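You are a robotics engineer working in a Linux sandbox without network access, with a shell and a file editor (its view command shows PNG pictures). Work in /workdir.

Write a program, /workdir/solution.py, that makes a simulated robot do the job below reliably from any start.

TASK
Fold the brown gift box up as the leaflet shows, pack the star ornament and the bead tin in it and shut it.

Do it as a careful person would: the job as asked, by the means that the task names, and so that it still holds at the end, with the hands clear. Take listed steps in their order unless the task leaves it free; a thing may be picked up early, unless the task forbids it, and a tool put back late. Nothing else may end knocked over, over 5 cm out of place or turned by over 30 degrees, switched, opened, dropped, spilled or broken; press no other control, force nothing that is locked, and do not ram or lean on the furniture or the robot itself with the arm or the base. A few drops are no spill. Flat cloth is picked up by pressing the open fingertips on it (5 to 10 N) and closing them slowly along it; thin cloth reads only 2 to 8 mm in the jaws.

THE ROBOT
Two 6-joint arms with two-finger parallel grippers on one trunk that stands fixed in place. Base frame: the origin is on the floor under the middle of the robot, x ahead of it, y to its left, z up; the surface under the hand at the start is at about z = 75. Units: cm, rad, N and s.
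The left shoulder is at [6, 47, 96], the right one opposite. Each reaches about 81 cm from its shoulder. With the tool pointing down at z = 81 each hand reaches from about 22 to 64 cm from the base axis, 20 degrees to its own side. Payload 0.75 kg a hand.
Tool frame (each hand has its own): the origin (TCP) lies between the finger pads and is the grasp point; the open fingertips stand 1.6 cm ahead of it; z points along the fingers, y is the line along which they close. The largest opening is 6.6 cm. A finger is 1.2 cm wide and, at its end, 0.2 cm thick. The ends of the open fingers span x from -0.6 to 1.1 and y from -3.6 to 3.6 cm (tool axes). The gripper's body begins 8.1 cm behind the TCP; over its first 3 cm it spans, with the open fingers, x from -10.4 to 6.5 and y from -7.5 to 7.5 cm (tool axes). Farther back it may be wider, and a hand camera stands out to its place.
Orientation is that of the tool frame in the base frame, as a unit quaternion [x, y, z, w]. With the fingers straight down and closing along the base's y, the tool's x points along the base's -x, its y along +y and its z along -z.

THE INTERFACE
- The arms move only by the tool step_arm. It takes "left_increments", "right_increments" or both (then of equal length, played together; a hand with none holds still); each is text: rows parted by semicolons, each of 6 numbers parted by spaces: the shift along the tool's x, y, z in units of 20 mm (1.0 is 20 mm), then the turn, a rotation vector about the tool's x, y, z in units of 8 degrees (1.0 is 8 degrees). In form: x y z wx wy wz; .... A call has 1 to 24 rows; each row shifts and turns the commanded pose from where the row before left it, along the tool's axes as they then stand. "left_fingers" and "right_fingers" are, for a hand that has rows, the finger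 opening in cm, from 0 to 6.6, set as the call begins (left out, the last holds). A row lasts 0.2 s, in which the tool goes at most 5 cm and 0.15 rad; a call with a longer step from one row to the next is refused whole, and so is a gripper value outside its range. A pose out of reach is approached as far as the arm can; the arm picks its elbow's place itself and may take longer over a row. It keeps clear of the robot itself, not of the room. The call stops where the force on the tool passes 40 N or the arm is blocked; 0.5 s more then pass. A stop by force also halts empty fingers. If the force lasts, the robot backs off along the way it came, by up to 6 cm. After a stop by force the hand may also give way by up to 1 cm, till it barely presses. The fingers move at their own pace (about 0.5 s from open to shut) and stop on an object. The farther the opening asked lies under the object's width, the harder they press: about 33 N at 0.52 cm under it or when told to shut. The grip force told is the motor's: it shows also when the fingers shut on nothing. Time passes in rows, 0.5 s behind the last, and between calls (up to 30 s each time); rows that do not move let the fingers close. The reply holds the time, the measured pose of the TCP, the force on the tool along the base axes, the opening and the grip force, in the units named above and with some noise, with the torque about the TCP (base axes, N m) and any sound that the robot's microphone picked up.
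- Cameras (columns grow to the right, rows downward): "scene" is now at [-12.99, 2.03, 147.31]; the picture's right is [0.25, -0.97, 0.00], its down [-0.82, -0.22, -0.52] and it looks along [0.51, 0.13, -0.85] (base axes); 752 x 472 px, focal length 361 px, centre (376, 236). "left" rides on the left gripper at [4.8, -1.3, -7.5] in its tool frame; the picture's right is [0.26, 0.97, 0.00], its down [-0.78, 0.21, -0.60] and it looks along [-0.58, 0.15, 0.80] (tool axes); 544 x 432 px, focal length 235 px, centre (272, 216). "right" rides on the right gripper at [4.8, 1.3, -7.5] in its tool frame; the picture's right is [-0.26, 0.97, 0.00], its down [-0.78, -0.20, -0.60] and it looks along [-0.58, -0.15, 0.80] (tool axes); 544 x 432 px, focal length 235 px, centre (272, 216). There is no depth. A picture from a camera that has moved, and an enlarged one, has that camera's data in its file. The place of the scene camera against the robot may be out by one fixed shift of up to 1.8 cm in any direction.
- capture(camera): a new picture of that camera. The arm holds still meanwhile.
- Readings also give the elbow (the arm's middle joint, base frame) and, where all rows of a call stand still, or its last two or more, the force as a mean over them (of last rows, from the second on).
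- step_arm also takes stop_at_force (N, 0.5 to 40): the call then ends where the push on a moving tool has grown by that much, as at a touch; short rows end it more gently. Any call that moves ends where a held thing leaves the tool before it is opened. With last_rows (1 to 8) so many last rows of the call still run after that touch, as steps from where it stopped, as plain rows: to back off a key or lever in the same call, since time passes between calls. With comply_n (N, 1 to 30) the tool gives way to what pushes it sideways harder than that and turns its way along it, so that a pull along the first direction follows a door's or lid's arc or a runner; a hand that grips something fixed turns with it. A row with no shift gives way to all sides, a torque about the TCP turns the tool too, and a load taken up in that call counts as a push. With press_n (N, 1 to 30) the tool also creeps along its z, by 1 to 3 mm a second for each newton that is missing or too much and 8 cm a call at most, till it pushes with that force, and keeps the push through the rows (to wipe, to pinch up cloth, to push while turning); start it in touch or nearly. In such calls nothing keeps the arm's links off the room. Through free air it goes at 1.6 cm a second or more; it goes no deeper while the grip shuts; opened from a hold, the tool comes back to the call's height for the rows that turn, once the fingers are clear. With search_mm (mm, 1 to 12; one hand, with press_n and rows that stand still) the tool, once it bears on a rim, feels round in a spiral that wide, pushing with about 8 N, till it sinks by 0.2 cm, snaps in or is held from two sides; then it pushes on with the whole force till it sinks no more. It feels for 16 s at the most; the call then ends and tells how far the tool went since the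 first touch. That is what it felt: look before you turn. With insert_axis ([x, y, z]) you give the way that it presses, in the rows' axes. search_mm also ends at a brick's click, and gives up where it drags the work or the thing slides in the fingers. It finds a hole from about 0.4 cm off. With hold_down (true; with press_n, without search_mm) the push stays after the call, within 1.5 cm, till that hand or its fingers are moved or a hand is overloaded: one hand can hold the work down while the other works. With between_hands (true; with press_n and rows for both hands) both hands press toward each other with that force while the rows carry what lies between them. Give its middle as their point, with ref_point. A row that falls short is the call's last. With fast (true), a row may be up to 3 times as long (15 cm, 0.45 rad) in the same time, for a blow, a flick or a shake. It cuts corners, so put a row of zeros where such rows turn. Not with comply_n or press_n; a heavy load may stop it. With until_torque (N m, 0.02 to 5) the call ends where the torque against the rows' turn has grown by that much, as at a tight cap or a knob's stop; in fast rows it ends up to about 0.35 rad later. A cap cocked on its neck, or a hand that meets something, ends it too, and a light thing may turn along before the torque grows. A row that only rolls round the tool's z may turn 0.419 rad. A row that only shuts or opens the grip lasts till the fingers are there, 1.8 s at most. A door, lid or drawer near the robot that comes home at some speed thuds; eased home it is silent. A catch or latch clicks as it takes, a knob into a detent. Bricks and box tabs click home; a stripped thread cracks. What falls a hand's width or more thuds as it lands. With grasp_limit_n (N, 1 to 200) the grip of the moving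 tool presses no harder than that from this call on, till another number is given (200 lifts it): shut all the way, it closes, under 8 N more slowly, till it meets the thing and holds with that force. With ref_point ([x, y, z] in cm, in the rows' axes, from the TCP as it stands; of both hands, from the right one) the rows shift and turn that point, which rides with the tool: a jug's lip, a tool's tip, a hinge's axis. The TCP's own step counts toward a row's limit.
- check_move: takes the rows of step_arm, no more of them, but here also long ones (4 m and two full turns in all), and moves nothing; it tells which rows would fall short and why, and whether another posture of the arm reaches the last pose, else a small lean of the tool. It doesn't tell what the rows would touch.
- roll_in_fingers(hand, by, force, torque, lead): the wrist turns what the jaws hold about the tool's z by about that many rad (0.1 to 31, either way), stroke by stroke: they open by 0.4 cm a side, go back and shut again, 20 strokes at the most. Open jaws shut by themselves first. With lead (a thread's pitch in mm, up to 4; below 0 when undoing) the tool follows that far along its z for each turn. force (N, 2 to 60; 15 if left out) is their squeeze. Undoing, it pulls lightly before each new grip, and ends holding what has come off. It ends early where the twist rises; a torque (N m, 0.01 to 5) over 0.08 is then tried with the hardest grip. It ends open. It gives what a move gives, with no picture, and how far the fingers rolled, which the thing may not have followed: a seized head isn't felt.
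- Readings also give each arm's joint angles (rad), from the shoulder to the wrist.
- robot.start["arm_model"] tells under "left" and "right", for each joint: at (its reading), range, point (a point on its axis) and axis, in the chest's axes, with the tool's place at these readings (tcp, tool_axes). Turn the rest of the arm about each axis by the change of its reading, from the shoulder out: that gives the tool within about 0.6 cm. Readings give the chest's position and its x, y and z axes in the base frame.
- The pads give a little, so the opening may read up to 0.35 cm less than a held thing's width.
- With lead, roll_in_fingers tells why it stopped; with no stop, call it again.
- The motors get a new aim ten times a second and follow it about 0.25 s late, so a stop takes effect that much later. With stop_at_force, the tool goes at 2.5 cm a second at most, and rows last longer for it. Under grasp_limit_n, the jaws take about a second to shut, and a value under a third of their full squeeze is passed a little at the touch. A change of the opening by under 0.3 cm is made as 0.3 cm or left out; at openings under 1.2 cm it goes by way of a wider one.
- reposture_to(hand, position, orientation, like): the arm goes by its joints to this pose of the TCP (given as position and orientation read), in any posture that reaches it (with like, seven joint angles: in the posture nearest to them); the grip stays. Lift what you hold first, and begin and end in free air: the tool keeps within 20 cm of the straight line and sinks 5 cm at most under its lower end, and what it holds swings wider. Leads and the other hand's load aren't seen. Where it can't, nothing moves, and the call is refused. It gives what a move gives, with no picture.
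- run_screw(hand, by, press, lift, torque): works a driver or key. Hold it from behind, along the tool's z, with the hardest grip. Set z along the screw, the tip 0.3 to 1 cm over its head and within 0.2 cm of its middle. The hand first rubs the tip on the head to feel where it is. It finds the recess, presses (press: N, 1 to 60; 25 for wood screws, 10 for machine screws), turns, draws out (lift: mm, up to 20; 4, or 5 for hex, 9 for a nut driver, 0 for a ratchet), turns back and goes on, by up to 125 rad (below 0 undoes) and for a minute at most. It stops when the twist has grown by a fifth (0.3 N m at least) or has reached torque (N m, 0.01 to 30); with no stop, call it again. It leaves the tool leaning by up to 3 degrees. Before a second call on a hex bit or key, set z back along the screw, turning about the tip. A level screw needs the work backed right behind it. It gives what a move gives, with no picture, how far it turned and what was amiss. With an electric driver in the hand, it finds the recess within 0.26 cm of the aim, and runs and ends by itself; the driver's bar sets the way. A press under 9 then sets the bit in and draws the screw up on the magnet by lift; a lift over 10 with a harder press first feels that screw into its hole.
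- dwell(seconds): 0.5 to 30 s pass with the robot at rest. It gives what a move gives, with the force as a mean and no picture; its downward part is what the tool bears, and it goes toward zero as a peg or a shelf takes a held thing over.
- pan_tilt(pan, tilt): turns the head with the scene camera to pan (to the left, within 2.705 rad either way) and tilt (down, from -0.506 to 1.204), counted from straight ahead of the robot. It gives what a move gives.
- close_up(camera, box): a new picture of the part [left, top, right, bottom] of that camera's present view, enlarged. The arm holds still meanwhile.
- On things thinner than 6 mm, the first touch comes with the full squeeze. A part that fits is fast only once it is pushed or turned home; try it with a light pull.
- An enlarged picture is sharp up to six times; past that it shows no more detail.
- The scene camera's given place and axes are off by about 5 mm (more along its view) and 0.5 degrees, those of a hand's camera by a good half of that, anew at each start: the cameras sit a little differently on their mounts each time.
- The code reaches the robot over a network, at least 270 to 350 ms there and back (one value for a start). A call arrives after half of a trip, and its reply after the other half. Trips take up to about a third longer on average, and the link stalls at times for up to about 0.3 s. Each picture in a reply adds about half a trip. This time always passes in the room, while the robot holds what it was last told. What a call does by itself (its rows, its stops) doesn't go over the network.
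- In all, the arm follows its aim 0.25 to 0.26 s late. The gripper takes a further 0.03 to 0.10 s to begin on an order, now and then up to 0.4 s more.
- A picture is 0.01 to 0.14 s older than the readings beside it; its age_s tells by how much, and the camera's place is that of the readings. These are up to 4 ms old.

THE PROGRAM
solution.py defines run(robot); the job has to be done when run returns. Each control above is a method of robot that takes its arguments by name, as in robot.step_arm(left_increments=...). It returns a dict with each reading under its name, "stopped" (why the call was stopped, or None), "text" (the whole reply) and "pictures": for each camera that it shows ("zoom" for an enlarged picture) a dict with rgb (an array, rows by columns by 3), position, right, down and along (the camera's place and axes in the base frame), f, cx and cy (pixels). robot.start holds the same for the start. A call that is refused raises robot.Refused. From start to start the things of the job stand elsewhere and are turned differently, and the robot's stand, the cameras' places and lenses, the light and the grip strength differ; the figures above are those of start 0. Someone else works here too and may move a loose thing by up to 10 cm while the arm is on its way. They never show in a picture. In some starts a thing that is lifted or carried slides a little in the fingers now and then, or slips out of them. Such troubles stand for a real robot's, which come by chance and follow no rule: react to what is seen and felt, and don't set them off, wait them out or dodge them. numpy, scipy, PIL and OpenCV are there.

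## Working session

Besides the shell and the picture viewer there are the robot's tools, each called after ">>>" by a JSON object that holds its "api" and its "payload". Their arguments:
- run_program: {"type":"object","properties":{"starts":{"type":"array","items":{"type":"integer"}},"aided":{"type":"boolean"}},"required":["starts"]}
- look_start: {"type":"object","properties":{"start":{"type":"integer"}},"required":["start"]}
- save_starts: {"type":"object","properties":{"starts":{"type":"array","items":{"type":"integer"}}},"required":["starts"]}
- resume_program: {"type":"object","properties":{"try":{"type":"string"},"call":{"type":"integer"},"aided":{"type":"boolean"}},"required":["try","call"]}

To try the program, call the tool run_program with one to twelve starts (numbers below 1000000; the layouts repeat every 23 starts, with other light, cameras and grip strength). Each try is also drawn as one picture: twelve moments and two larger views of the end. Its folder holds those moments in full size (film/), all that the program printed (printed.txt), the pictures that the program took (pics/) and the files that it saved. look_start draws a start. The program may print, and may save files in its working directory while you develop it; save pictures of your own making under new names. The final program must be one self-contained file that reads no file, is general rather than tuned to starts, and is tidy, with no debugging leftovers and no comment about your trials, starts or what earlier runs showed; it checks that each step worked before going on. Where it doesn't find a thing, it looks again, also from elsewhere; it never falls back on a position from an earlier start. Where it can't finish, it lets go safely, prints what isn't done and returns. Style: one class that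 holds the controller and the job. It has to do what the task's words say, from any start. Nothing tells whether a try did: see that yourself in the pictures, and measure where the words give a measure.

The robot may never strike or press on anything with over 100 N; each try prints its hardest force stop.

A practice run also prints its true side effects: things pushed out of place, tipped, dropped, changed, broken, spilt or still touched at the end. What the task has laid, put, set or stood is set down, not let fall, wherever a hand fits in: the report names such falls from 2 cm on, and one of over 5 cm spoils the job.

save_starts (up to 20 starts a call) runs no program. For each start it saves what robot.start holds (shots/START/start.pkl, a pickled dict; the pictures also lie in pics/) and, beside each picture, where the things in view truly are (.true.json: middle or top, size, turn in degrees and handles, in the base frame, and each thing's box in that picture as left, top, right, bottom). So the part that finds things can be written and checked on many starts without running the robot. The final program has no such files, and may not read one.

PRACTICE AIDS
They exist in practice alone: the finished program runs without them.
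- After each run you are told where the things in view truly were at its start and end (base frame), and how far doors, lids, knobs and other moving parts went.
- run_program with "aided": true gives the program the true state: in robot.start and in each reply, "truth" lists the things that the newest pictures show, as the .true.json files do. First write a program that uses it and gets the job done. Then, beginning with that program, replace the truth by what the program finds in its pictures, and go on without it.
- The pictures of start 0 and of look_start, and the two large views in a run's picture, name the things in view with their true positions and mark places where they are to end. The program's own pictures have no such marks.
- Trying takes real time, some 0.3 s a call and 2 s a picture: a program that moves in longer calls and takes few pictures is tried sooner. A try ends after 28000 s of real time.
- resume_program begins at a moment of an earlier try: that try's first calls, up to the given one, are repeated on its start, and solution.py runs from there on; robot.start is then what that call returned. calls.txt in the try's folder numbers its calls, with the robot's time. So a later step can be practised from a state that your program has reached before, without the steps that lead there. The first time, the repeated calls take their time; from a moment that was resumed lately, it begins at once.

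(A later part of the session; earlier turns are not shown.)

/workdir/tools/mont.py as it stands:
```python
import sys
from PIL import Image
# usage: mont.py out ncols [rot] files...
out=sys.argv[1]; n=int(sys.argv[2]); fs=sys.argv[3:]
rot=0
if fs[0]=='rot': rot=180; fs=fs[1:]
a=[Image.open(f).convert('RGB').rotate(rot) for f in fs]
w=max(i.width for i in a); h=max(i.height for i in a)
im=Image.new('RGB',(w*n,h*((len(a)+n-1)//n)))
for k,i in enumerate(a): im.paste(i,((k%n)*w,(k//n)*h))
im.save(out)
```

>>> {"api": "run_program", "payload": {"starts": [2,3,5,8], "aided": true}}

```text
start 2: the program ran to its end; ended at 316 s after 156 calls; force stops 0; side effects: gift box flap is still touched; picture: runs/070_start2/film.png
truly, at the start (base frame, cm): brown gift box middle [44.9, -12.9, 75.1], turned -170.0 degrees; star ornament middle [35.8, 12.6, 76.4], turned -78.0 degrees; brown gift box inside top [44.9, -13.1, 75.3], turned -170.0 degrees; bead tin middle [45.1, 12.9, 76.4], turned -88.0 degrees; ornament board middle [40.6, 12.8, 75.3], turned -88.0 degrees; brown gift box inner wall middle [42.2, 3.3, 75.1], turned to 0.0 degrees (shut 90.0, open 0.0); folded yellow t-shirt middle [40.0, 31.5, 78.1], turned -89.0 degrees; brown gift box wall top middle [42.7, 0.5, 75.1], turned to -0.0 degrees (shut 90.0, open 0.0); brown gift box right front ear middle [33.1, -4.0, 75.1], turned to -0.0 degrees (shut 90.0, open 0.0); brown gift box front wall middle [43.1, -2.3, 75.1], turned to -0.0 degrees (shut 90.0, open 0.0); brown gift box right side middle [34.8, -14.6, 75.1], turned to -0.0 degrees (shut 90.0, open 0.0); folded red t-shirt middle [41.0, 31.9, 76.0], turned -91.0 degrees; brown gift box right back ear middle [36.6, -25.1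, 75.1], turned to 0.0 degrees (shut 90.0, open 0.0); brown gift box left front ear middle [53.2, -0.6, 75.1], turned to -0.0 degrees (shut 90.0, open 0.0); brown gift box back wall middle [46.7, -23.5, 75.1], turned to -0.0 degrees (shut 90.0, open 0.0); brown gift box right lid wing middle [39.4, -35.4, 75.1], turned to 0.0 degrees (shut 90.0, open 0.0)
truly, at the end (base frame, cm): brown gift box middle [47.6, -47.2, 80.5], turned 117.0 degrees; star ornament middle [35.8, 12.6, 76.4], turned -78.0 degrees; brown gift box inside top [47.5, -47.3, 80.7], turned 117.0 degrees; bead tin middle [45.1, 12.9, 76.4], turned -88.0 degrees; brown gift box right lid wing middle [25.4, -48.1, 84.5], turned to 0.3 degrees (shut 90.0, open 0.0); brown gift box right back ear middle [33.9, -42.7, 83.5], turned to 0.5 degrees (shut 90.0, open 0.0); brown gift box lid middle [29.8, -56.1, 84.6], turned to -34.3 degrees (shut 90.0, open 0.0); brown gift box back wall middle [38.6, -51.7, 84.1], turned to 12.8 degrees (shut 90.0, open 0.0); brown gift box lid flap middle [21.1, -60.5, 83.7], turned to 0.1 degrees (shut 90.0, open 0.0); brown gift box right side middle [43.1, -38.1, 80.5], turned to 0.1 degrees (shut 90.0, open 0.0); paint dabber middle [39.0, -49.5, 78.9], turned 90.0 degrees; brown gift box left lid wing middle [33.6, -64.5, 84.5], turned to -0.0 degrees (shut 90.0, open 0.0); folded yellow t-shirt middle [40.0, 31.5, 78.1], turned -89.0 degrees; brown gift box left back ear middle [43.0, -60.9, 83.5], turned to 0.3 degrees (shut 90.0, open 0.0); folded red t-shirt middle [41.0, 31.9, 76.0], turned -91.0 degrees; orange beaker middle [49.0, -51.0, 77.3], turned 90.0 degrees
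truly, parts that move: brown gift box inner wall turns from 90 (shut) to 0 (open) degrees: 0 at the start, -0.1 to 0 on the way, -0.1 at the end; brown gift box wall top turns from 90 (shut) to 0 (open) degrees: -0 at the start, -0.2 to -0 on the way, -0.1 at the end; brown gift box right front ear turns from 90 (shut) to 0 (open) degrees: -0 at the start, -0 to 0.9 on the way, 0.3 at the end; brown gift box front wall turns from 90 (shut) to 0 (open) degrees: -0 at the start, -0.3 to 0.5 on the way, -0.3 at the end; brown gift box right side turns from 90 (shut) to 0 (open) degrees: -0 at the start, -0.2 to 0.8 on the way, 0.1 at the end; brown gift box right back ear turns from 90 (shut) to 0 (open) degrees: 0 at the start, 0 to 0.8 on the way, 0.5 at the end; brown gift box left front ear turns from 90 (shut) to 0 (open) degrees: -0 at the start, -0 to 0.4 on the way, 0.1 at the end; brown gift box back wall turns from 90 (shut) to 0 (open) degrees: -0 at the start, -1.4 to 32.8 on the way, 12.8 at the end
Trying to fold the right side up: the box has moved.
Trying to fold the right side up: the box has moved.
Trying to fold the right side up: the right jaws hold 0.0 cm.
Trying to fold the left side up: the box has moved.
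Trying to fold the left side up: the box has moved.
Trying to fold the left side up: the box has moved.
Trying to fold the left side up: the box has moved.
Trying to fold the left side up: the box has moved.
Trying to fold the left side up: the box has moved.
Trying to fold the left side up: the box has moved.
Trying to fold the left side up: the box has moved.
Trying to fold the left side up: the box has moved.
Not done: fold the left side up; fold the right back ear in; fold the left back ear in; loosen the inner wall; fold the right front ear in; fold the left front ear in; fold the front up and roll it in; fold the right back ear clear of the back; fold the left back ear clear of the back; fold the back up; fold the right wing in; fold the left wing in; fold the flap in; pack the star ornament; pack the bead tin; shut the lid
[156 315s] END real 262

start 3: the program ran to its end; ended at 18 s after 10 calls; force stops 0; side effects: none; picture: runs/070_start3/film.png
truly, at the start (base frame, cm): brown gift box middle [41.7, -22.1, 75.1], turned -147.0 degrees; star ornament middle [38.1, 6.4, 76.4], turned -69.0 degrees; brown gift box inside top [41.8, -22.3, 75.3], turned -147.0 degrees; bead tin middle [47.2, 8.3, 76.4], turned -79.0 degrees; brown gift box right side middle [33.2, -27.7, 75.1], turned to -0.0 degrees (shut 90.0, open 0.0); brown gift box right back ear middle [39.1, -36.6, 75.1], turned to 0.0 degrees (shut 90.0, open 0.0); brown gift box back wall middle [47.6, -31.1, 75.1], turned to -0.0 degrees (shut 90.0, open 0.0); brown gift box right front ear middle [27.3, -18.7, 75.1], turned to -0.0 degrees (shut 90.0, open 0.0); brown gift box right lid wing middle [45.8, -44.9, 75.1], turned to 0.0 degrees (shut 90.0, open 0.0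); brown gift box front wall middle [35.9, -13.1, 75.1], turned to -0.0 degrees (shut 90.0, open 0.0); brown gift box lid middle [53.2, -39.6, 75.1], turned to 0.0 degrees (shut 90.0, open 0.0); brown gift box left side middle [50.3, -16.5, 75.1], turned to -0.0 degrees (shut 90.0, open 0.0); brown gift box left back ear middle [56.1, -25.4, 75.1], turned to 0.0 degrees (shut 90.0, open 0.0); brown gift box wall top middle [34.3, -10.7, 75.1], turned to -0.0 degrees (shut 90.0, open 0.0); paint dabber middle [39.0, -54.5, 78.9], turned 90.0 degrees; brown gift box inner wall middle [32.7, -8.3, 75.1], turned to 0.0 degrees (shut 90.0, open 0.0)
truly, at the end (base frame, cm): brown gift box middle [41.7, -22.1, 75.1], turned -147.0 degrees; star ornament middle [38.1, 6.4, 76.4], turned -69.0 degrees; brown gift box inside top [41.8, -22.3, 75.3], turned -147.0 degrees; bead tin middle [47.2, 8.3, 76.4], turned -79.0 degrees; paint dabber middle [39.0, -54.5, 78.9], turned 90.0 degrees; brown gift box right back ear middle [39.1, -36.6, 75.1], turned to 0.0 degrees (shut 90.0, open 0.0); brown gift box right side middle [33.2, -27.7, 75.1], turned to -0.0 degrees (shut 90.0, open 0.0); folded yellow t-shirt middle [40.0, 26.5, 78.1], turned -89.0 degrees; folded red t-shirt middle [41.0, 26.9, 76.0], turned -91.0 degrees; brown gift box right lid wing middle [45.8, -44.9, 75.1], turned to 0.0 degrees (shut 90.0, open 0.0); brown gift box right front ear middle [27.3, -18.7, 75.1], turned to -0.0 degrees (shut 90.0, open 0.0); brown gift box back wall middle [47.6, -31.1, 75.1], turned to -0.0 degrees (shut 90.0, open 0.0); orange beaker middle [49.0, -56.0, 77.3], turned 90.0 degrees; brown gift box lid middle [53.2, -39.6, 75.1], turned to 0.0 degrees (shut 90.0, open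 0.0); brown gift box front wall middle [35.9, -13.1, 75.1], turned to -0.0 degrees (shut 90.0, open 0.0); brown gift box wall top middle [34.3, -10.7, 75.1], turned to -0.0 degrees (shut 90.0, open 0.0)
truly, parts that move: brown gift box right side turns from 90 (shut) to 0 (open) degrees: -0 at the start, -0 to -0 on the way, -0 at the end; brown gift box right back ear turns from 90 (shut) to 0 (open) degrees: 0 at the start, 0 to 0 on the way, 0 at the end; brown gift box back wall turns from 90 (shut) to 0 (open) degrees: -0 at the start, -0 to -0 on the way, -0 at the end; brown gift box right front ear turns from 90 (shut) to 0 (open) degrees: -0 at the start, -0 to -0 on the way, -0 at the end; brown gift box right lid wing turns from 90 (shut) to 0 (open) degrees: 0 at the start, 0 to 0 on the way, 0 at the end; brown gift box front wall turns from 90 (shut) to 0 (open) degrees: -0 at the start, -0 to -0 on the way, -0 at the end; brown gift box lid turns from 90 (shut) to 0 (open) degrees: 0 at the start, 0 to 0 on the way, 0 at the end; brown gift box left side turns from 90 (shut) to 0 (open) degrees: -0 at the start, -0 to -0 on the way, -0 at the end
Stopped: the flat box is not to be seen.
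Not done: fold the right side up; fold the left side up; fold the right back ear in; fold the left back ear in; loosen the inner wall; fold the right front ear in; fold the left front ear in; fold the front up and roll it in; fold the right back ear clear of the back; fold the left back ear clear of the back; fold the back up; fold the right wing in; fold the left wing in; fold the flap in; pack the star ornament; pack the bead tin; shut the lid
[10 18s] END real 11

start 5: the program ran to its end; ended at 1359 s after 626 calls; force stops 0; side effects: none; picture: runs/070_start5/film.png
truly, at the start (base frame, cm): brown gift box middle [45.4, -0.1, 75.1], turned 172.0 degrees; star ornament middle [35.3, 29.1, 76.4], turned -75.0 degrees; brown gift box inside top [45.4, -0.2, 75.3], turned 172.0 degrees; bead tin middle [44.5, 30.0, 76.4], turned -85.0 degrees; brown gift box right side middle [35.3, 1.4, 75.1], turned to -0.0 degrees (shut 90.0, open 0.0); brown gift box right back ear middle [33.7, -9.1, 75.1], turned to 0.0 degrees (shut 90.0, open 0.0); ornament board middle [40.0, 29.6, 75.3], turned -85.0 degrees; brown gift box right front ear middle [36.9, 12.1, 75.1], turned to -0.0 degrees (shut 90.0, open 0.0); folded yellow t-shirt middle [40.0, 46.5, 78.1], turned -89.0 degrees; brown gift box back wall middle [43.8, -10.7, 75.1], turned to -0.0 degrees (shut 90.0, open 0.0); folded red t-shirt middle [41.0, 46.9, 76.0], turned -91.0 degrees; brown gift box right lid wing middle [33.2, -19.8, 75.1], turned to 0.0 degrees (shut 90.0, open 0.0); brown gift box front wall middle [47.0, 10.5, 75.1], turned to -0.0 degrees (shut 90.0, open 0.0); brown gift box inner wall middle [47.8, 16.2, 75.1], turned to 0.0 degrees (shut 90.0, open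 0.0); brown gift box wall top middle [47.4, 13.4, 75.1], turned to -0.0 degrees (shut 90.0, open 0.0); brown gift box lid middle [42.3, -20.8, 75.1], turned to 0.0 degrees (shut 90.0, open 0.0)
truly, at the end (base frame, cm): brown gift box middle [40.6, 7.5, 75.1], turned -172.0 degrees; folded yellow t-shirt middle [40.0, 46.5, 78.1], turned -89.0 degrees; paint dabber middle [39.0, -34.5, 78.9], turned 90.0 degrees; folded red t-shirt middle [41.0, 46.9, 76.0], turned -91.0 degrees; ornament board middle [40.0, 29.6, 75.3], turned -85.0 degrees; orange beaker middle [49.0, -36.0, 77.3], turned 90.0 degrees; brown gift box wall top middle [39.5, 15.3, 80.2], turned to 91.8 degrees (shut 90.0, open 0.0); brown gift box lid flap middle [39.6, 14.4, 79.3], turned to 90.1 degrees (shut 90.0, open 0.0); brown gift box front wall middle [39.5, 15.6, 77.7], turned to 89.4 degrees (shut 90.0, open 0.0); brown gift box inner wall middle [39.6, 14.9, 77.7], turned to 87.4 degrees (shut 90.0, open 0.0); brown gift box right lid wing middle [33.5, 6.2, 78.9], turned to 90.3 degrees (shut 90.0, open 0.0); brown gift box lid middle [40.7, 6.7, 80.8], turned to 88.6 degrees (shut 90.0, open 0.0); brown gift box right side middle [33.0, 6.5, 77.7], turned to 90.4 degrees (shut 90.0, open 0.0)
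truly, parts that move: brown gift box right side turns from 90 (shut) to 0 (open) degrees: -0 at the start, -0 to 137.4 on the way, 90.4 at the end; brown gift box right back ear turns from 90 (shut) to 0 (open) degrees: 0 at the start, -3.9 to 148.3 on the way, 89.5 at the end; brown gift box right front ear turns from 90 (shut) to 0 (open) degrees: -0 at the start, -3.8 to 147.7 on the way, 89.6 at the end; brown gift box back wall turns from 90 (shut) to 0 (open) degrees: -0 at the start, -1.9 to 90.5 on the way, 87.2 at the end; brown gift box right lid wing turns from 90 (shut) to 0 (open) degrees: 0 at the start, 0 to 153.9 on the way, 90.3 at the end; brown gift box front wall turns from 90 (shut) to 0 (open) degrees: -0 at the start, -1.8 to 90.6 on the way, 89.4 at the end; brown gift box inner wall turns from 90 (shut) to 0 (open) degrees: 0 at the start, 0 to 138.1 on the way, 87.4 at the end; brown gift box wall top turns from 90 (shut) to 0 (open) degrees: -0 at the start, -0 to 94 on the way, 91.8 at the end
Trying to shut the lid: a wing has caught on a side.
The box is folded, packed and shut.
[626 1358s] END real 856

start 8: the program ran to its end; ended at 1373 s after 618 calls; force stops 0; side effects: none; picture: runs/070_start8/film.png
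truly, at the start (base frame, cm): brown gift box middle [48.7, -3.2, 75.1], turned 179.0 degrees; star ornament middle [36.1, 23.2, 76.4], turned -79.0 degrees; brown gift box inside top [48.7, -3.3, 75.3], turned 179.0 degrees; bead tin middle [45.3, 23.5, 76.4], turned -89.0 degrees; brown gift box right side middle [38.5, -3.0, 75.1], turned to -0.0 degrees (shut 90.0, open 0.0); brown gift box right back ear middle [38.2, -13.6, 75.1], turned to 0.0 degrees (shut 90.0, open 0.0); brown gift box right front ear middle [38.7, 7.8, 75.1], turned to -0.0 degrees (shut 90.0, open 0.0); ornament board middle [40.9, 23.3, 75.3], turned -89.0 degrees; brown gift box back wall middle [48.4, -13.9, 75.1], turned to -0.0 degrees (shut 90.0, open 0.0); brown gift box front wall middle [48.9, 7.6, 75.1], turned to -0.0 degrees (shut 90.0, open 0.0); brown gift box wall top middle [49.0, 10.4, 75.1], turned to -0.0 degrees (shut 90.0, open 0.0); brown gift box inner wall middle [49.0, 13.3, 75.1], turned to 0.0 degrees (shut 90.0, open 0.0); folded yellow t-shirt middle [40.0, 41.5, 78.1], turned -89.0 degrees; brown gift box right lid wing middle [39.0, -24.2, 75.1], turned to 0.0 degrees (shut 90.0, open 0.0); folded red t-shirt middle [41.0, 41.9, 76.0], turned -91.0 degrees; brown gift box left side middle [58.9, -3.4, 75.1], turned to -0.0 degrees (shut 90.0, open 0.0)
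truly, at the end (base frame, cm): brown gift box middle [38.8, -0.6, 75.1], turned -173.0 degrees; paint dabber middle [39.0, -39.5, 78.9], turned 90.0 degrees; folded yellow t-shirt middle [40.0, 41.5, 78.1], turned -89.0 degrees; folded red t-shirt middle [41.0, 41.9, 76.0], turned -91.0 degrees; orange beaker middle [49.0, -41.0, 77.3], turned 90.0 degrees; ornament board middle [40.9, 23.3, 75.3], turned -89.0 degrees; brown gift box wall top middle [37.8, 7.2, 80.3], turned to 90.2 degrees (shut 90.0, open 0.0); brown gift box front wall middle [37.8, 7.6, 77.7], turned to 89.4 degrees (shut 90.0, open 0.0); brown gift box back wall middle [39.8, -8.8, 77.7], turned to 87.2 degrees (shut 90.0, open 0.0)
truly, parts that move: brown gift box right side turns from 90 (shut) to 0 (open) degrees: -0 at the start, -0 to 136.4 on the way, 89.8 at the end; brown gift box right back ear turns from 90 (shut) to 0 (open) degrees: 0 at the start, -2.5 to 147.1 on the way, 89.4 at the end; brown gift box right front ear turns from 90 (shut) to 0 (open) degrees: -0 at the start, -2.4 to 147.2 on the way, 89.6 at the end; brown gift box back wall turns from 90 (shut) to 0 (open) degrees: -0 at the start, -1 to 90.5 on the way, 87.2 at the end; brown gift box front wall turns from 90 (shut) to 0 (open) degrees: -0 at the start, -1.6 to 90.6 on the way, 89.4 at the end; brown gift box wall top turns from 90 (shut) to 0 (open) degrees: -0 at the start, -0.1 to 93.9 on the way, 90.2 at the end; brown gift box inner wall turns from 90 (shut) to 0 (open) degrees: 0 at the start, 0 to 137.8 on the way, 89 at the end; brown gift box right lid wing turns from 90 (shut) to 0 (open) degrees: 0 at the start, 0 to 147.2 on the way, 87.9 at the end
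The box is folded, packed and shut.
[618 1372s] END real 832
```

```bash
cd /workdir; grep -E "start|Trying|Not done|robot time|Error" dry/all.txt | cut -c1-220
```

```text
start 1
 robot time 1039 calls 375 pics 90 real 53 hauls 10 worst [(4.1, ('ear', 'left front ear')), (3.6, ('roll',)), (3.5, ('ear', 'right front ear')), (2.6, ('back',)), (2.3, ('flap',))]
start 2
 robot time 985 calls 353 pics 86 real 91 hauls 8 worst [(2.6, ('back',)), (2.0, ('roll',)), (2.0, ('ear', 'left front ear')), (1.8, ('ear', 'right front ear')), (1.6, ('flap',))]
start 3
Trying to fold the front up and roll it in: there is no room for the left hand.
Trying to fold the front up and roll it in: there is no room for the left hand.
Trying to fold the front up and roll it in: there is no room for the left hand.
 robot time 989 calls 354 pics 84 real 44 hauls 7 worst [(4.1, ('ear', 'right front ear')), (3.1, ('back',)), (2.9, ('roll',)), (2.5, ('curl',)), (2.3, ('curl',))]
start 4
 robot time 957 calls 342 pics 82 real 60 hauls 6 worst [(2.6, ('back',)), (2.0, ('roll',)), (1.8, ('push',)), (1.7, ('flap',)), (1.2, ('wing', 'right wing'))]
start 5
 robot time 992 calls 356 pics 88 real 72 hauls 9 worst [(2.5, ('roll',)), (2.4, ('back',)), (1.5, ('flap',)), (1.3, ('pinch', 'right side')), (1.3, ('pinch', 'right side'))]
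start 6
Trying to fold the front up and roll it in: there is no room for the left hand.
 robot time 987 calls 352 pics 86 real 68 hauls 8 worst [(2.7, ('back',)), (2.4, ('curl',)), (2.1, ('pinch', 'right side')), (2.0, ('roll',)), (2.0, ('pinch', 'right side'))]
start 7
 robot time 1017 calls 365 pics 90 real 61 hauls 10 worst [(2.6, ('roll',)), (2.2, ('back',)), (1.7, ('ear', 'left front ear')), (1.3, ('pinch', 'right side')), (1.3, ('pinch', 'right side'))]
start 8
 robot time 941 calls 335 pics 80 real 56 hauls 5 worst [(2.6, ('back',)), (2.1, ('flap',)), (1.9, ('roll',)), (1.8, ('pinch', 'right side')), (1.8, ('pinch', 'right side'))]
start 9
 robot time 971 calls 345 pics 86 real 66 hauls 8 worst [(2.3, ('back',)), (1.9, ('roll',)), (1.6, ('flap',)), (1.1, ('push',)), (1.0, ('pinch', 'right side'))]
start 10
 robot time 954 calls 340 pics 82 real 62 hauls 6 worst [(2.0, ('flap',)), (2.0, ('back',)), (1.8, ('roll',)), (1.7, ('pinch', 'right side')), (1.5, ('pinch', 'right side'))]
start 11
 robot time 1017 calls 366 pics 88 real 55 hauls 9 worst [(4.3, ('ear', 'right front ear')), (3.0, ('ear', 'left front ear')), (2.7, ('roll',)), (2.2, ('back',)), (2.1, ('wing', 'left wing'))]
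start 12
 robot time 1001 calls 361 pics 88 real 63 hauls 9 worst [(2.5, ('roll',)), (2.2, ('back',)), (1.5, ('push',)), (1.1, ('flap',)), (1.1, ('ear', 'left front ear'))]
start 13
 robot time 989 calls 358 pics 84 real 39 hauls 7 worst [(4.7, ('ear', 'right front ear')), (3.7, ('roll',)), (3.2, ('wing', 'left wing')), (2.9, ('ear', 'left front ear')), (2.7, ('back',))]
start 14
 robot time 1025 calls 372 pics 90 real 68 hauls 10 worst [(2.5, ('roll',)), (2.1, ('back',)), (2.0, ('ear', 'left front ear')), (1.8, ('flap',)), (1.8, ('ear', 'right front ear'))]
```

```bash
cd /workdir; grep -vE "  move" runs/070_start2/log.txt | head -30 | cut -c1-240; ls runs/070_start3 runs/070_start3/pics; grep -E "start|Trying|Not done|robot time|Error" dry/all.txt | cut -c1-200 | tail -22
```

```text
[5 10s] fit 1 s 0s true [ 44.9 -12.9  10. ] perr [ 0.7 -0.7 -0.6]  | 
[8 17s] fit 2 l 0s true [ 44.9 -12.9  10. ] perr [ 0.3 -0.1 -0.2]  | 
[11 27s] fit 3 r 0s true [ 44.9 -12.9  10. ] perr [-0.4  0.3 -0.8]  | 
[12 31s] GOAL fold the right side up lack 77 real 88
[12 31s] BEGIN pinch right side [ 44.5 -12.6   9.2] cost 0.4 ['right -3 0 0']
[15 66s] fit 4 rs 0s true [ 44.9 -12.9  10. ] perr [ 0.1  0.6 -0.6]  | 
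[24 89s] fit 5 sr 0s true [ 45.6 -12.5   9. ] perr [-0.1  0.5  0.1]  | Rs=1(+0)
[24 89s] GOAL fold the right side up lack 76 real 109
[24 89s] BEGIN pinch right side [ 45.5 -12.    9.1] cost 0.5 ['right -3 0 0']
[27 95s] fit 6 rs 0s true [ 45.6 -12.5   9. ] perr [-0.2  0.4  0.1]  | 
[35 117s] fit 7 sr 0s true [ 46.3 -11.8   9. ] perr [-0.2  0.3 -0.3]  | Rs=0(-1)
[35 117s] GOAL fold the right side up lack 78 real 122
[35 117s] BEGIN pinch right side [ 46.1 -11.5   8.7] cost 0.7 ['right -6 0 0']
[38 123s] fit 8 rs 0s true [ 46.3 -11.8   9. ] perr [-0.2  0.3 -0.2]  | 
[48 149s] TEXT the right upper arm leant on something, up to 13 N
[50 149s] fit 9 s 0s true [ 32.4 -50.6 -89. ] perr [11.4 43.3 93.7] TILT47 | back=33(-34) lid=-79(+80) Rs=0(+55) Rw=-1(+3)
[50 149s] GOAL fold the right side up lack 21 real 139
[50 149s] BEGIN pinch right side [43.8 -7.3  4.7] cost 1.3 ['right -6 0 0']
[52 155s] TEXT the right upper arm leant on something, up to 5 N | heard: thud
[55 155s] TROUBLE fold the right side up the box has moved @ ['fold_side', 'gather', 'reach']
[59 162s] fit 10 s 0s true [ 47.3 -47.4 -64. ] perr [-4.4 31.8 92.8] TILT16 | back=12(-13) lid=-34(+35) Rs=0(+55)
[59 162s] GOAL fold the right side up lack 21 real 149
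[59 162s] BEGIN pinch right side [ 42.9 -15.6  28.8] cost 0.2 ['right 0 0 0']
[64 170s] TROUBLE fold the right side up the box has moved @ ['fold_side', 'gather', 'reach']
[68 177s] fit 11 s 0s true [ 47.3 -47.4 -64. ] perr [-13.   29.1 111.6] TILT16 | back=12(-13) lid=-34(+35) Rs=0(+55)
[68 177s] GOAL fold the right side up lack 22 real 159
[68 177s] BEGIN pinch right side [ 34.3 -18.3  47.6] cost 1.4 ['right -6 0 180']
[72 183s] fit 12 rs 0s true [ 47.4 -47.4 -64. ] perr [-12.   29.  110.1] TILT16 | back=12(-13) lid=-34(+35) Rs=0(+55)
[78 196s] TROUBLE fold the right side up the right jaws hold 0.0 cm @ ['fold_side', 'gather', 'seize']
[82 203s] fit 13 sr 0s true [ 47.4 -47.3 -63. ] perr [-12.5  29.7 109. ] TILT16 | back=13(-14) lid=-34(+36) Rs=0(+92)
runs/070_start3:
calls.txt
film
film.png
log.txt
pics
printed.txt
solution.py

runs/070_start3/pics:
000_left.json
000_left.png
000_right.json
000_right.png
000_scene.json
000_scene.png
005_scene.json
005_scene.png
007_scene.json
007_scene.png
009_scene.json
009_scene.png
011_scene.json
011_scene.png
start 12
 robot time 1001 calls 361 pics 88 real 63 hauls 9 worst [(2.5, ('roll',)), (2.2, ('back',)), (1.5, ('push',)), (1.1, ('flap',)), (1.1, ('ear', 'left front ear'))]
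start 13
 robot time 989 calls 358 pics 84 real 39 hauls 7 worst [(4.7, ('ear', 'right front ear')), (3.7, ('roll',)), (3.2, ('wing', 'left wing')), (2.9, ('ear', 'left front ear')), (2.7, ('back',))]
start 14
 robot time 1025 calls 372 pics 90 real 68 hauls 10 worst [(2.5, ('roll',)), (2.1, ('back',)), (2.0, ('ear', 'left front ear')), (1.8, ('flap',)), (1.8, ('ear', 'right front ear'))]
start 15
 robot time 1053 calls 383 pics 90 real 48 hauls 10 worst [(4.5, ('roll',)), (4.2, ('ear', 'left front ear')), (3.7, ('ear', 'right front ear')), (2.6, ('back',)), (2.3, ('flap',))]
start 16
 robot time 1038 calls 372 pics 90 real 55 hauls 10 worst [(2.5, ('ear', 'right front ear')), (2.4, ('back',)), (2.3, ('flap',)), (2.1, ('roll',)), (1.6, ('push',))]
start 17
 robot time 941 calls 335 pics 82 real 59 hauls 6 worst [(2.1, ('flap',)), (2.0, ('back',)), (1.8, ('roll',)), (1.7, ('pinch', 'inner')), (1.7, ('pinch', 'inner'))]
start 18
 robot time 946 calls 337 pics 84 real 59 hauls 7 worst [(2.6, ('back',)), (2.1, ('flap',)), (1.9, ('roll',)), (1.2, ('wing', 'right wing')), (0.9, ('wing', 'left wing'))]
start 19
 robot time 970 calls 349 pics 86 real 69 hauls 8 worst [(2.4, ('back',)), (2.0, ('roll',)), (1.7, ('flap',)), (0.9, ('pinch', 'right side')), (0.9, ('pinch', 'right side'))]
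start 20
 robot time 963 calls 343 pics 84 real 65 hauls 7 worst [(2.6, ('back',)), (2.0, ('roll',)), (1.6, ('flap',)), (1.3, ('pinch', 'inner')), (1.3, ('pinch', 'inner'))]
start 21
 robot time 951 calls 339 pics 84 real 50 hauls 7 worst [(3.2, ('ear', 'left back ear')), (2.7, ('back',)), (2.2, ('flap',)), (1.9, ('roll',)), (1.7, ('pinch', 'inner'))]
start 22
 robot time 934 calls 334 pics 82 real 52 hauls 6 worst [(2.7, ('curl',)), (2.7, ('back',)), (2.2, ('flap',)), (1.9, ('roll',)), (1.2, ('wing', 'right wing'))]
```

View /workdir/runs/070_start2/film.png

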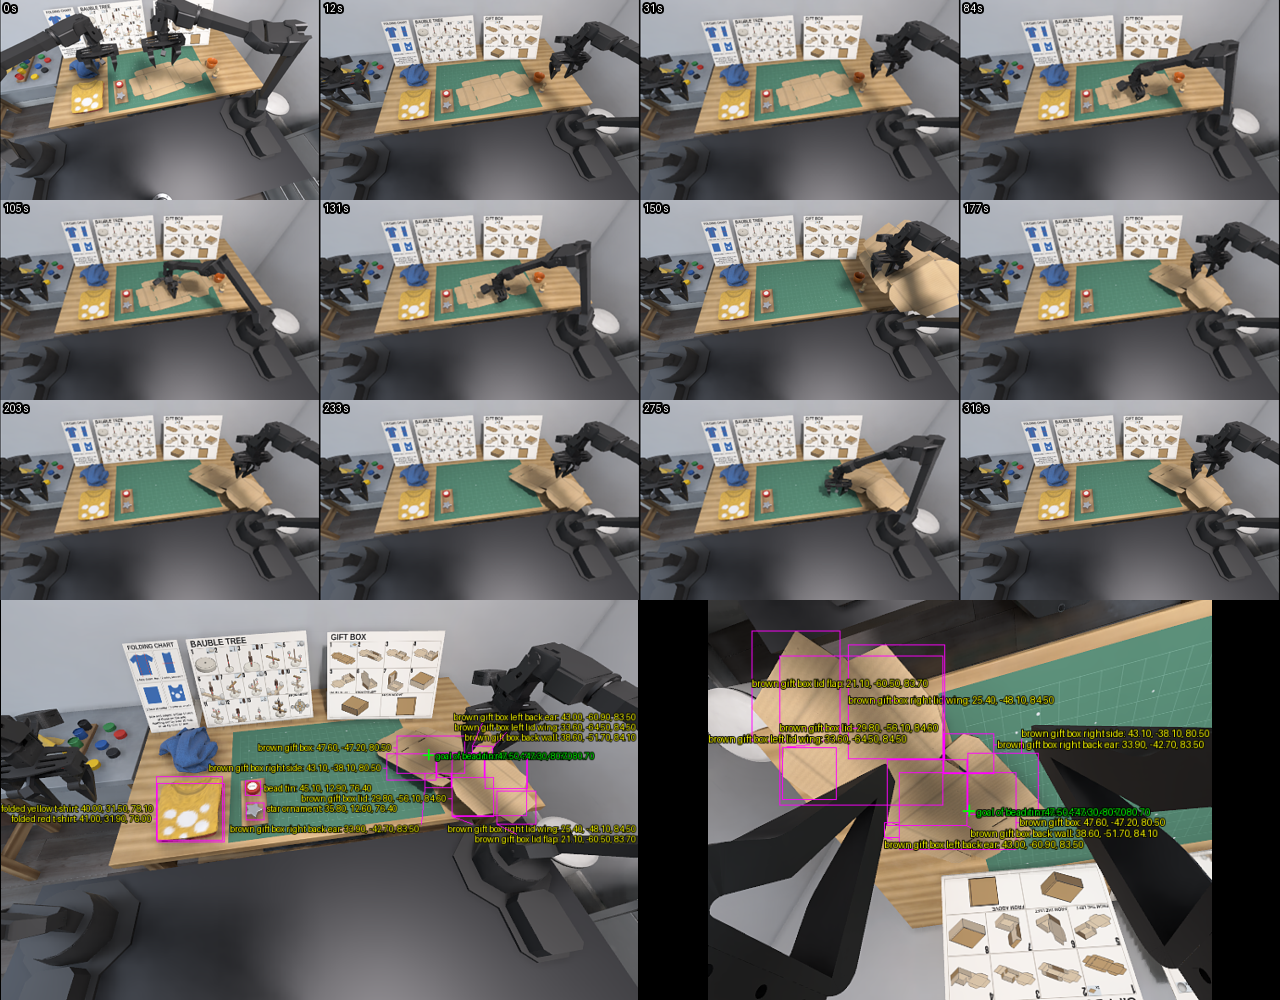

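```bash
cd /workdir; head -42 runs/070_start2/log.txt | cut -c1-200; echo; for s in 5 8; do echo start $s; awk '/BEGIN pinch/,/fit .* s[lr]/' runs/070_start$s/log.txt | cut -c1-170 | head -40; done
```

```text
[5 10s] fit 1 s 0s true [ 44.9 -12.9  10. ] perr [ 0.7 -0.7 -0.6]  | 
[8 17s] fit 2 l 0s true [ 44.9 -12.9  10. ] perr [ 0.3 -0.1 -0.2]  | 
[11 27s] fit 3 r 0s true [ 44.9 -12.9  10. ] perr [-0.4  0.3 -0.8]  | 
[12 31s] GOAL fold the right side up lack 77 real 88
[12 31s] BEGIN pinch right side [ 44.5 -12.6   9.2] cost 0.4 ['right -3 0 0']
[15 66s] fit 4 rs 0s true [ 44.9 -12.9  10. ] perr [ 0.1  0.6 -0.6]  | 
[17 70s]   move r op 6.10 tip [-10.17  -2.93   0.88] miss [ 0.   0.1 -0.1] F [ 1  1 -2]
[18 72s]   move r op 6.07 tip [-10.31  -3.03   0.04] miss [-0.1 -0.  -0.1] F [ 4  3 15]
[19 78s]   move r op 0.00 tip [-9.97 -3.49 -0.09] miss [-0.7 -0.5 -2.3] F [-6 -2  1]
[24 89s] fit 5 sr 0s true [ 45.6 -12.5   9. ] perr [-0.1  0.5  0.1]  | Rs=1(+0)
[24 89s] GOAL fold the right side up lack 76 real 109
[24 89s] BEGIN pinch right side [ 45.5 -12.    9.1] cost 0.5 ['right -3 0 0']
[27 95s] fit 6 rs 0s true [ 45.6 -12.5   9. ] perr [-0.2  0.4  0.1]  | 
[29 99s]   move r op 6.29 tip [-10.55  -3.05  -0.17] miss [-0.3 -0.  -0.4] F [-1 -1 16]
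[30 105s]   move r op 0.67 tip [-9.45 -3.49  0.02] miss [-0.2 -0.5 -2.2] F [0 0 3]
[35 117s] fit 7 sr 0s true [ 46.3 -11.8   9. ] perr [-0.2  0.3 -0.3]  | Rs=0(-1)
[35 117s] GOAL fold the right side up lack 78 real 122
[35 117s] BEGIN pinch right side [ 46.1 -11.5   8.7] cost 0.7 ['right -6 0 0']
[38 123s] fit 8 rs 0s true [ 46.3 -11.8   9. ] perr [-0.2  0.3 -0.2]  | 
[40 127s]   move r op 6.29 tip [-10.3   -5.82   0.8 ] miss [-0.1  0.2 -0.1] F [0 1 1]
[41 128s]   move r op 6.29 tip [-10.26  -6.1    0.8 ] miss [-0.  -0.1 -0.1] F [-3 -2  1]
[42 129s]   move r op 6.29 tip [-10.12  -6.03   0.86] miss [ 0.1 -0.  -0. ] F [-4 -2  1]
[43 131s]   move r op 6.29 tip [-10.2   -6.1   -0.08] miss [ 0.  -0.1 -0.3] F [ 1  1 18]
[44 137s]   move r op 1.81 tip [-9.27 -6.46  0.57] miss [ 0.  -0.5 -1.7] F [-1 -1  8]
[48 149s] TEXT the right upper arm leant on something, up to 13 N
[50 149s] fit 9 s 0s true [ 32.4 -50.6 -89. ] perr [11.4 43.3 93.7] TILT47 | back=33(-34) lid=-79(+80) Rs=0(+55) Rw=-1(+3)
[50 149s] GOAL fold the right side up lack 21 real 139
[50 149s] BEGIN pinch right side [43.8 -7.3  4.7] cost 1.3 ['right -6 0 0']
[52 155s] TEXT the right upper arm leant on something, up to 5 N | heard: thud
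[55 155s] TROUBLE fold the right side up the box has moved @ ['fold_side', 'gather', 'reach']
[59 162s] fit 10 s 0s true [ 47.3 -47.4 -64. ] perr [-4.4 31.8 92.8] TILT16 | back=12(-13) lid=-34(+35) Rs=0(+55)
[59 162s] GOAL fold the right side up lack 21 real 149
[59 162s] BEGIN pinch right side [ 42.9 -15.6  28.8] cost 0.2 ['right 0 0 0']
[64 170s] TROUBLE fold the right side up the box has moved @ ['fold_side', 'gather', 'reach']
[68 177s] fit 11 s 0s true [ 47.3 -47.4 -64. ] perr [-13.   29.1 111.6] TILT16 | back=12(-13) lid=-34(+35) Rs=0(+55)
[68 177s] GOAL fold the right side up lack 22 real 159
[68 177s] BEGIN pinch right side [ 34.3 -18.3  47.6] cost 1.4 ['right -6 0 180']
[72 183s] fit 12 rs 0s true [ 47.4 -47.4 -64. ] perr [-12.   29.  110.1] TILT16 | back=12(-13) lid=-34(+35) Rs=0(+55)
[74 187s]   move r op 3.92 tip [-9.34 -5.9   4.98] miss [-0.1  0.1 -0. ] F [ 4  0 -2]
[75 190s]   move r op 3.92 tip [-9.19 -5.91  0.31] miss [0.1 0.1 0. ] F [1 0 1]
[76 192s]   move r op 1.52 tip [-9.46 -5.82  0.04] miss [-0.5  0.2 -0.3] F [-2  0  1]
[77 195s]   move r op 0.04 tip [-7.66 -5.94  0.99] miss [-0.   0.1 -0.1] F [-3  1  1]

start 5
[12 32s] BEGIN pinch right side [45.4 -0.2 -9. ] cost 1.3 ['right -6 -15 0']
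[15 67s] fit 4 rs 0s true [45.4 -0.1 -8. ] perr [ 0.3 -0.4 -0. ]  | 
[17 71s]   move r op 6.12 tip [-10.23  -6.22   0.08] miss [-0.  -0.2 -0.2] F [ 2  3 17]
[18 77s]   move r op 5.40 tip [-9.38 -6.22  1.99] miss [-0.2 -0.2 -0.4] F [-4 -7 23]
[23 89s] fit 5 sr 0s true [45.3  0.  -8. ] perr [ 0.3 -0.3 -0.2]  | Rs=24(-1)
[23 89s] BEGIN pinch right side [45.6 -0.3 -8.2] cost 2.5 ['right -6 -15 0']
[27 96s] fit 6 rs 0s true [45.3  0.  -8. ] perr [ 0.4 -0.2 -0.2]  | 
[29 100s]   move r op 5.76 tip [-10.47  -6.04   2.72] miss [-0.3 -0.  -0.2] F [-1  0  1]
[30 101s]   move r op 5.76 tip [-10.25  -6.12   2.72] miss [-0.1 -0.1 -0.2] F [-1  0 -2]
[31 102s]   move r op 5.76 tip [-10.    -6.01   2.98] miss [ 0.2 -0.   0.1] F [ 2  3 -3]
[32 104s]   move r op 5.76 tip [-10.15  -6.15   0.41] miss [ 0.  -0.2 -0. ] F [0 1 0]
[33 106s]   move r op 4.28 tip [-10.01  -6.11   0.34] miss [-0.2 -0.1 -0.1] F [-1 -1  5]
[34 110s]   move r op 0.22 tip [-8.   -5.66  3.35] miss [-0.3  0.3  0.1] F [-3 -4  2]
[35 112s]   move r op 0.22 tip [-7.96 -5.64  3.35] miss [-0.3  0.4  0.1] F [-3 -4  2]
[36 115s]   move r op 0.18 tip [-15.76  -6.6    3.37] miss [0.3 0.1 0.1] F [ 1 -1  2]
[36 115s] haul right [45.7 -0.2 -8.2] -> [36.5  1.5 -0. ]
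[37 119s]   move r op 0.22 tip [-5.13 -5.89  2.17] miss [0.  0.1 0. ] F [-1 -1 21]
[39 129s]   move r op 0.18 tip [-8.05 -5.83  3.59] miss [0.  0.2 0.3] F [ 2  3 -2]
[40 131s]   move r op 0.18 tip [-8.   -5.87  3.55] miss [0.1 0.1 0.2] F [ 0 -2  3]
[40 131s] haul right [36.5  1.5 -0. ] -> [36.5  1.5 -0. ]
[44 138s] fit 7 sr 0s true [36.3  2.  -1. ] perr [ 0.3 -0.1  0.8]  | Rs=80(-1)
[44 138s] BEGIN pinch left side [36.6  1.9 -0.2] cost 0.9 ['left -6 -7.5 0']
[47 145s] fit 8 ls 0s true [36.3  2.  -1. ] perr [-0.3  0.1  1.2]  | 
[49 149s]   move l op 6.08 tip [10.15  6.17  0.93] miss [-0.1  0.2 -0.1] F [ 2 -2 -1]
[50 150s]   move l op 6.08 tip [10.38  5.86  1.25] miss [ 0.2 -0.1  0.2] F [-1  2 -2]
[51 151s]   move l op 6.08 tip [10.36  5.86  1.26] miss [ 0.1 -0.1  0.2] F [0 0 2]
[52 153s]   move l op 6.12 tip [ 9.97  6.3  -0.32] miss [-0.2  0.3 -0.6] F [-1  0 17]
[53 160s]   move l op 1.08 tip [7.61 6.67 0.12] miss [-1.6  0.7 -2.2] F [ 0 -1  6]
[59 174s] fit 9 sl 0s true [36.6  2.4  2. ] perr [-0.3  0.1  0.4]  | Ls=11(-2)
[59 174s] BEGIN pinch left side [36.3  2.5  2.4] cost 0.6 ['left -6 0 0']
[63 181s] fit 10 ls 0s true [36.6  2.4  2. ] perr [-0.3  0.1  0.4]  | 
[65 185s]   move l op 6.30 tip [10.01  6.01  1.69] miss [-0.2  0.  -0.1] F [ 5 -6 -2]
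[66 186s]   move l op 6.30 tip [10.06  5.97  1.76] miss [-0.1 -0.  -0. ] F [ 3 -4 -2]
[67 189s]   move l op 6.01 tip [ 9.96  6.18 -0.47] miss [-0.2  0.2 -0.7] F [1 0 9]
[68 195s]   move l op 4.57 tip [8.41 6.39 1.24] miss [-0.8  0.4 -1. ] F [ 1 -3 10]
[74 208s] fit 11 sl 0s true [36.3  2.5  4. ] perr [-0.3  0.2  0.6]  | Ls=27(-2)
[74 208s] BEGIN pinch left side [36.   2.7  4.6] cost 1.1 ['left -6 0 0']
[78 215s] fit 12 ls 0s true [36.3  2.5  4. ] perr [-0.3  0.1  0.6]  | 
[80 220s]   move l op 5.69 tip [10.12  5.95  0.24] miss [ 0.  -0.  -0.1] F [0 0 2]
[81 222s]   move l op 4.07 tip [ 9.5   6.06 -0.19] miss [-0.3  0.1 -0.5] F [ 3 -1  5]
start 8
[14 35s] BEGIN pinch right side [48.3 -3.1 -1.2] cost 1.7 ['right -6 -22.5 0']
[17 70s] fit 4 rs 0s true [48.7 -3.2 -1. ] perr [-0.5 -0.   0.1]  | 
[19 74s]   move r op 6.11 tip [-10.22  -6.16   1.06] miss [-0.  -0.2 -0.1] F [ 3  2 -2]
[20 75s]   move r op 6.11 tip [-10.36  -5.94   1.2 ] miss [-0.1  0.1  0. ] F [ 1 -1 -2]
[21 76s]   move r op 6.11 tip [-10.26  -5.91   1.28] miss [-0.   0.1  0.1] F [-1 -1 -3]
[22 78s]   move r op 6.14 tip [-10.47  -5.94   0.15] miss [-0.3  0.1 -0.2] F [ 3  4 15]
[23 84s]   move r op 0.00 tip [-9.09 -6.87  0.22] miss [ 0.1 -0.9 -2.2] F [3 2 7]
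[28 97s] fit 5 sr 0s true [48.5 -3.  -1. ] perr [-0.4  0.   0.3]  | Rs=0(-1)
[28 97s] BEGIN pinch right side [48.1 -3.  -0.7] cost 1.7 ['right -6 -22.5 0']
[31 103s] fit 6 rs 0s true [48.5 -3.  -1. ] perr [-0.5  0.   0.3]  | 
[33 107s]   move r op 6.27 tip [-10.03  -6.17   1.09] miss [ 0.2 -0.2 -0. ] F [1 1 2]
[34 108s]   move r op 6.27 tip [-10.41  -5.97   1.  ] miss [-0.2  0.  -0.1] F [0 0 0]
[35 109s]   move r op 6.27 tip [-10.16  -6.08   1.16] miss [ 0.1 -0.1  0. ] F [-2 -4  1]
[36 111s]   move r op 6.30 tip [-10.23  -6.24   0.14] miss [-0.  -0.2 -0.2] F [ 2  2 14]
[37 118s]   move r op 1.58 tip [-8.72 -6.69  0.7 ] miss [ 0.4 -0.7 -1.7] F [ 4  1 11]
[42 130s] fit 7 sr 0s true [48.3 -2.6 -1. ] perr [-0.5  0.   0. ]  | Rs=15(-2)
[42 130s] BEGIN pinch right side [47.8 -2.6 -1. ] cost 1.7 ['right -6 -22.5 0']
[45 137s] fit 8 rs 0s true [48.3 -2.6 -1. ] perr [-0.5  0.   0. ]  | 
[47 140s]   move r op 6.01 tip [-9.85 -6.29  2.21] miss [ 0.3 -0.3 -0.1] F [-2 -3  1]
[48 141s]   move r op 6.01 tip [-10.19  -5.83   2.45] miss [-0.   0.2  0.1] F [ 1  1 -2]
[49 142s]   move r op 6.01 tip [-10.12  -6.02   2.44] miss [ 0.  -0.   0.1] F [ 1  3 -1]
[50 144s]   move r op 6.04 tip [-10.23  -6.25   0.13] miss [-0.1 -0.3 -0.3] F [-1  0 14]
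[51 150s]   move r op 4.65 tip [-9.35 -6.25  1.72] miss [-0.2 -0.3 -0.6] F [-4 -4 18]
[56 162s] fit 9 sr 0s true [48.7 -2.4 -2. ] perr [-0.5  0.1  0.4]  | Rs=30(-0)
[56 162s] BEGIN pinch right side [48.2 -2.3 -1.6] cost 3.2 ['right -6 -22.5 0']
[60 169s] fit 10 rs 0s true [48.7 -2.4 -2. ] perr [-0.4  0.1  0.3]  | 
[62 173s]   move r op 5.54 tip [-10.31  -6.03   3.42] miss [-0.3 -0.  -0.1] F [ 2  1 -2]
[63 174s]   move r op 5.54 tip [-9.92 -5.86  3.58] miss [0.1 0.1 0.1] F [ 4  3 -2]
[64 175s]   move r op 5.54 tip [-10.2   -6.03   3.47] miss [-0.2 -0.  -0. ] F [-4 -3  1]
[65 177s]   move r op 5.54 tip [-10.16  -6.14   0.37] miss [-0.1 -0.1 -0.1] F [-1  0  0]
[66 179s]   move r op 4.12 tip [-9.93 -6.09  0.39] miss [-0.2 -0.1 -0.1] F [-1 -3  6]
[67 183s]   move r op 0.20 tip [-7.73 -5.83  2.91] miss [-0.1  0.2  0.1] F [-3 -1  2]
[68 184s]   move r op 0.20 tip [-7.69 -5.86  2.9 ] miss [-0.   0.1  0.1] F [-4 -2  2]
[69 188s]   move r op 0.20 tip [-12.41  -1.74   2.96] miss [ 0.  -0.1  0.1] F [-1 -4  3]
[69 188s] haul right [48.3 -2.3 -1.7] -> [ 45.5  -3.5 -37.5]
[70 192s]   move r op 0.20 tip [-5.7  -6.06  1.92] miss [-0.2 -0.1  0. ] F [ 1 -2 19]
[72 202s]   move r op 0.17 tip [-8.09 -5.94  2.98] miss [-0.1  0.1  0.1] F [ 1 -3  2]
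[73 204s]   move r op 0.17 tip [-8.01 -5.82  3.07] miss [0.  0.2 0.2] F [ 0 -2  1]
[73 204s] haul right [ 45.5  -3.5 -37.5] -> [ 45.5  -3.5 -37.5]
[77 212s] fit 11 sr 0s true [ 46.3  -3.6 -37. ] perr [-0.6  0.1 -0.2]  | Rs=80(-1) Rw=0(+3)
```

```bash
cd /workdir; python tools/mont.py m.png 2 runs/070_start3/pics/005_scene.png runs/070_start3/pics/007_scene.png
```

```text
(no output)
```

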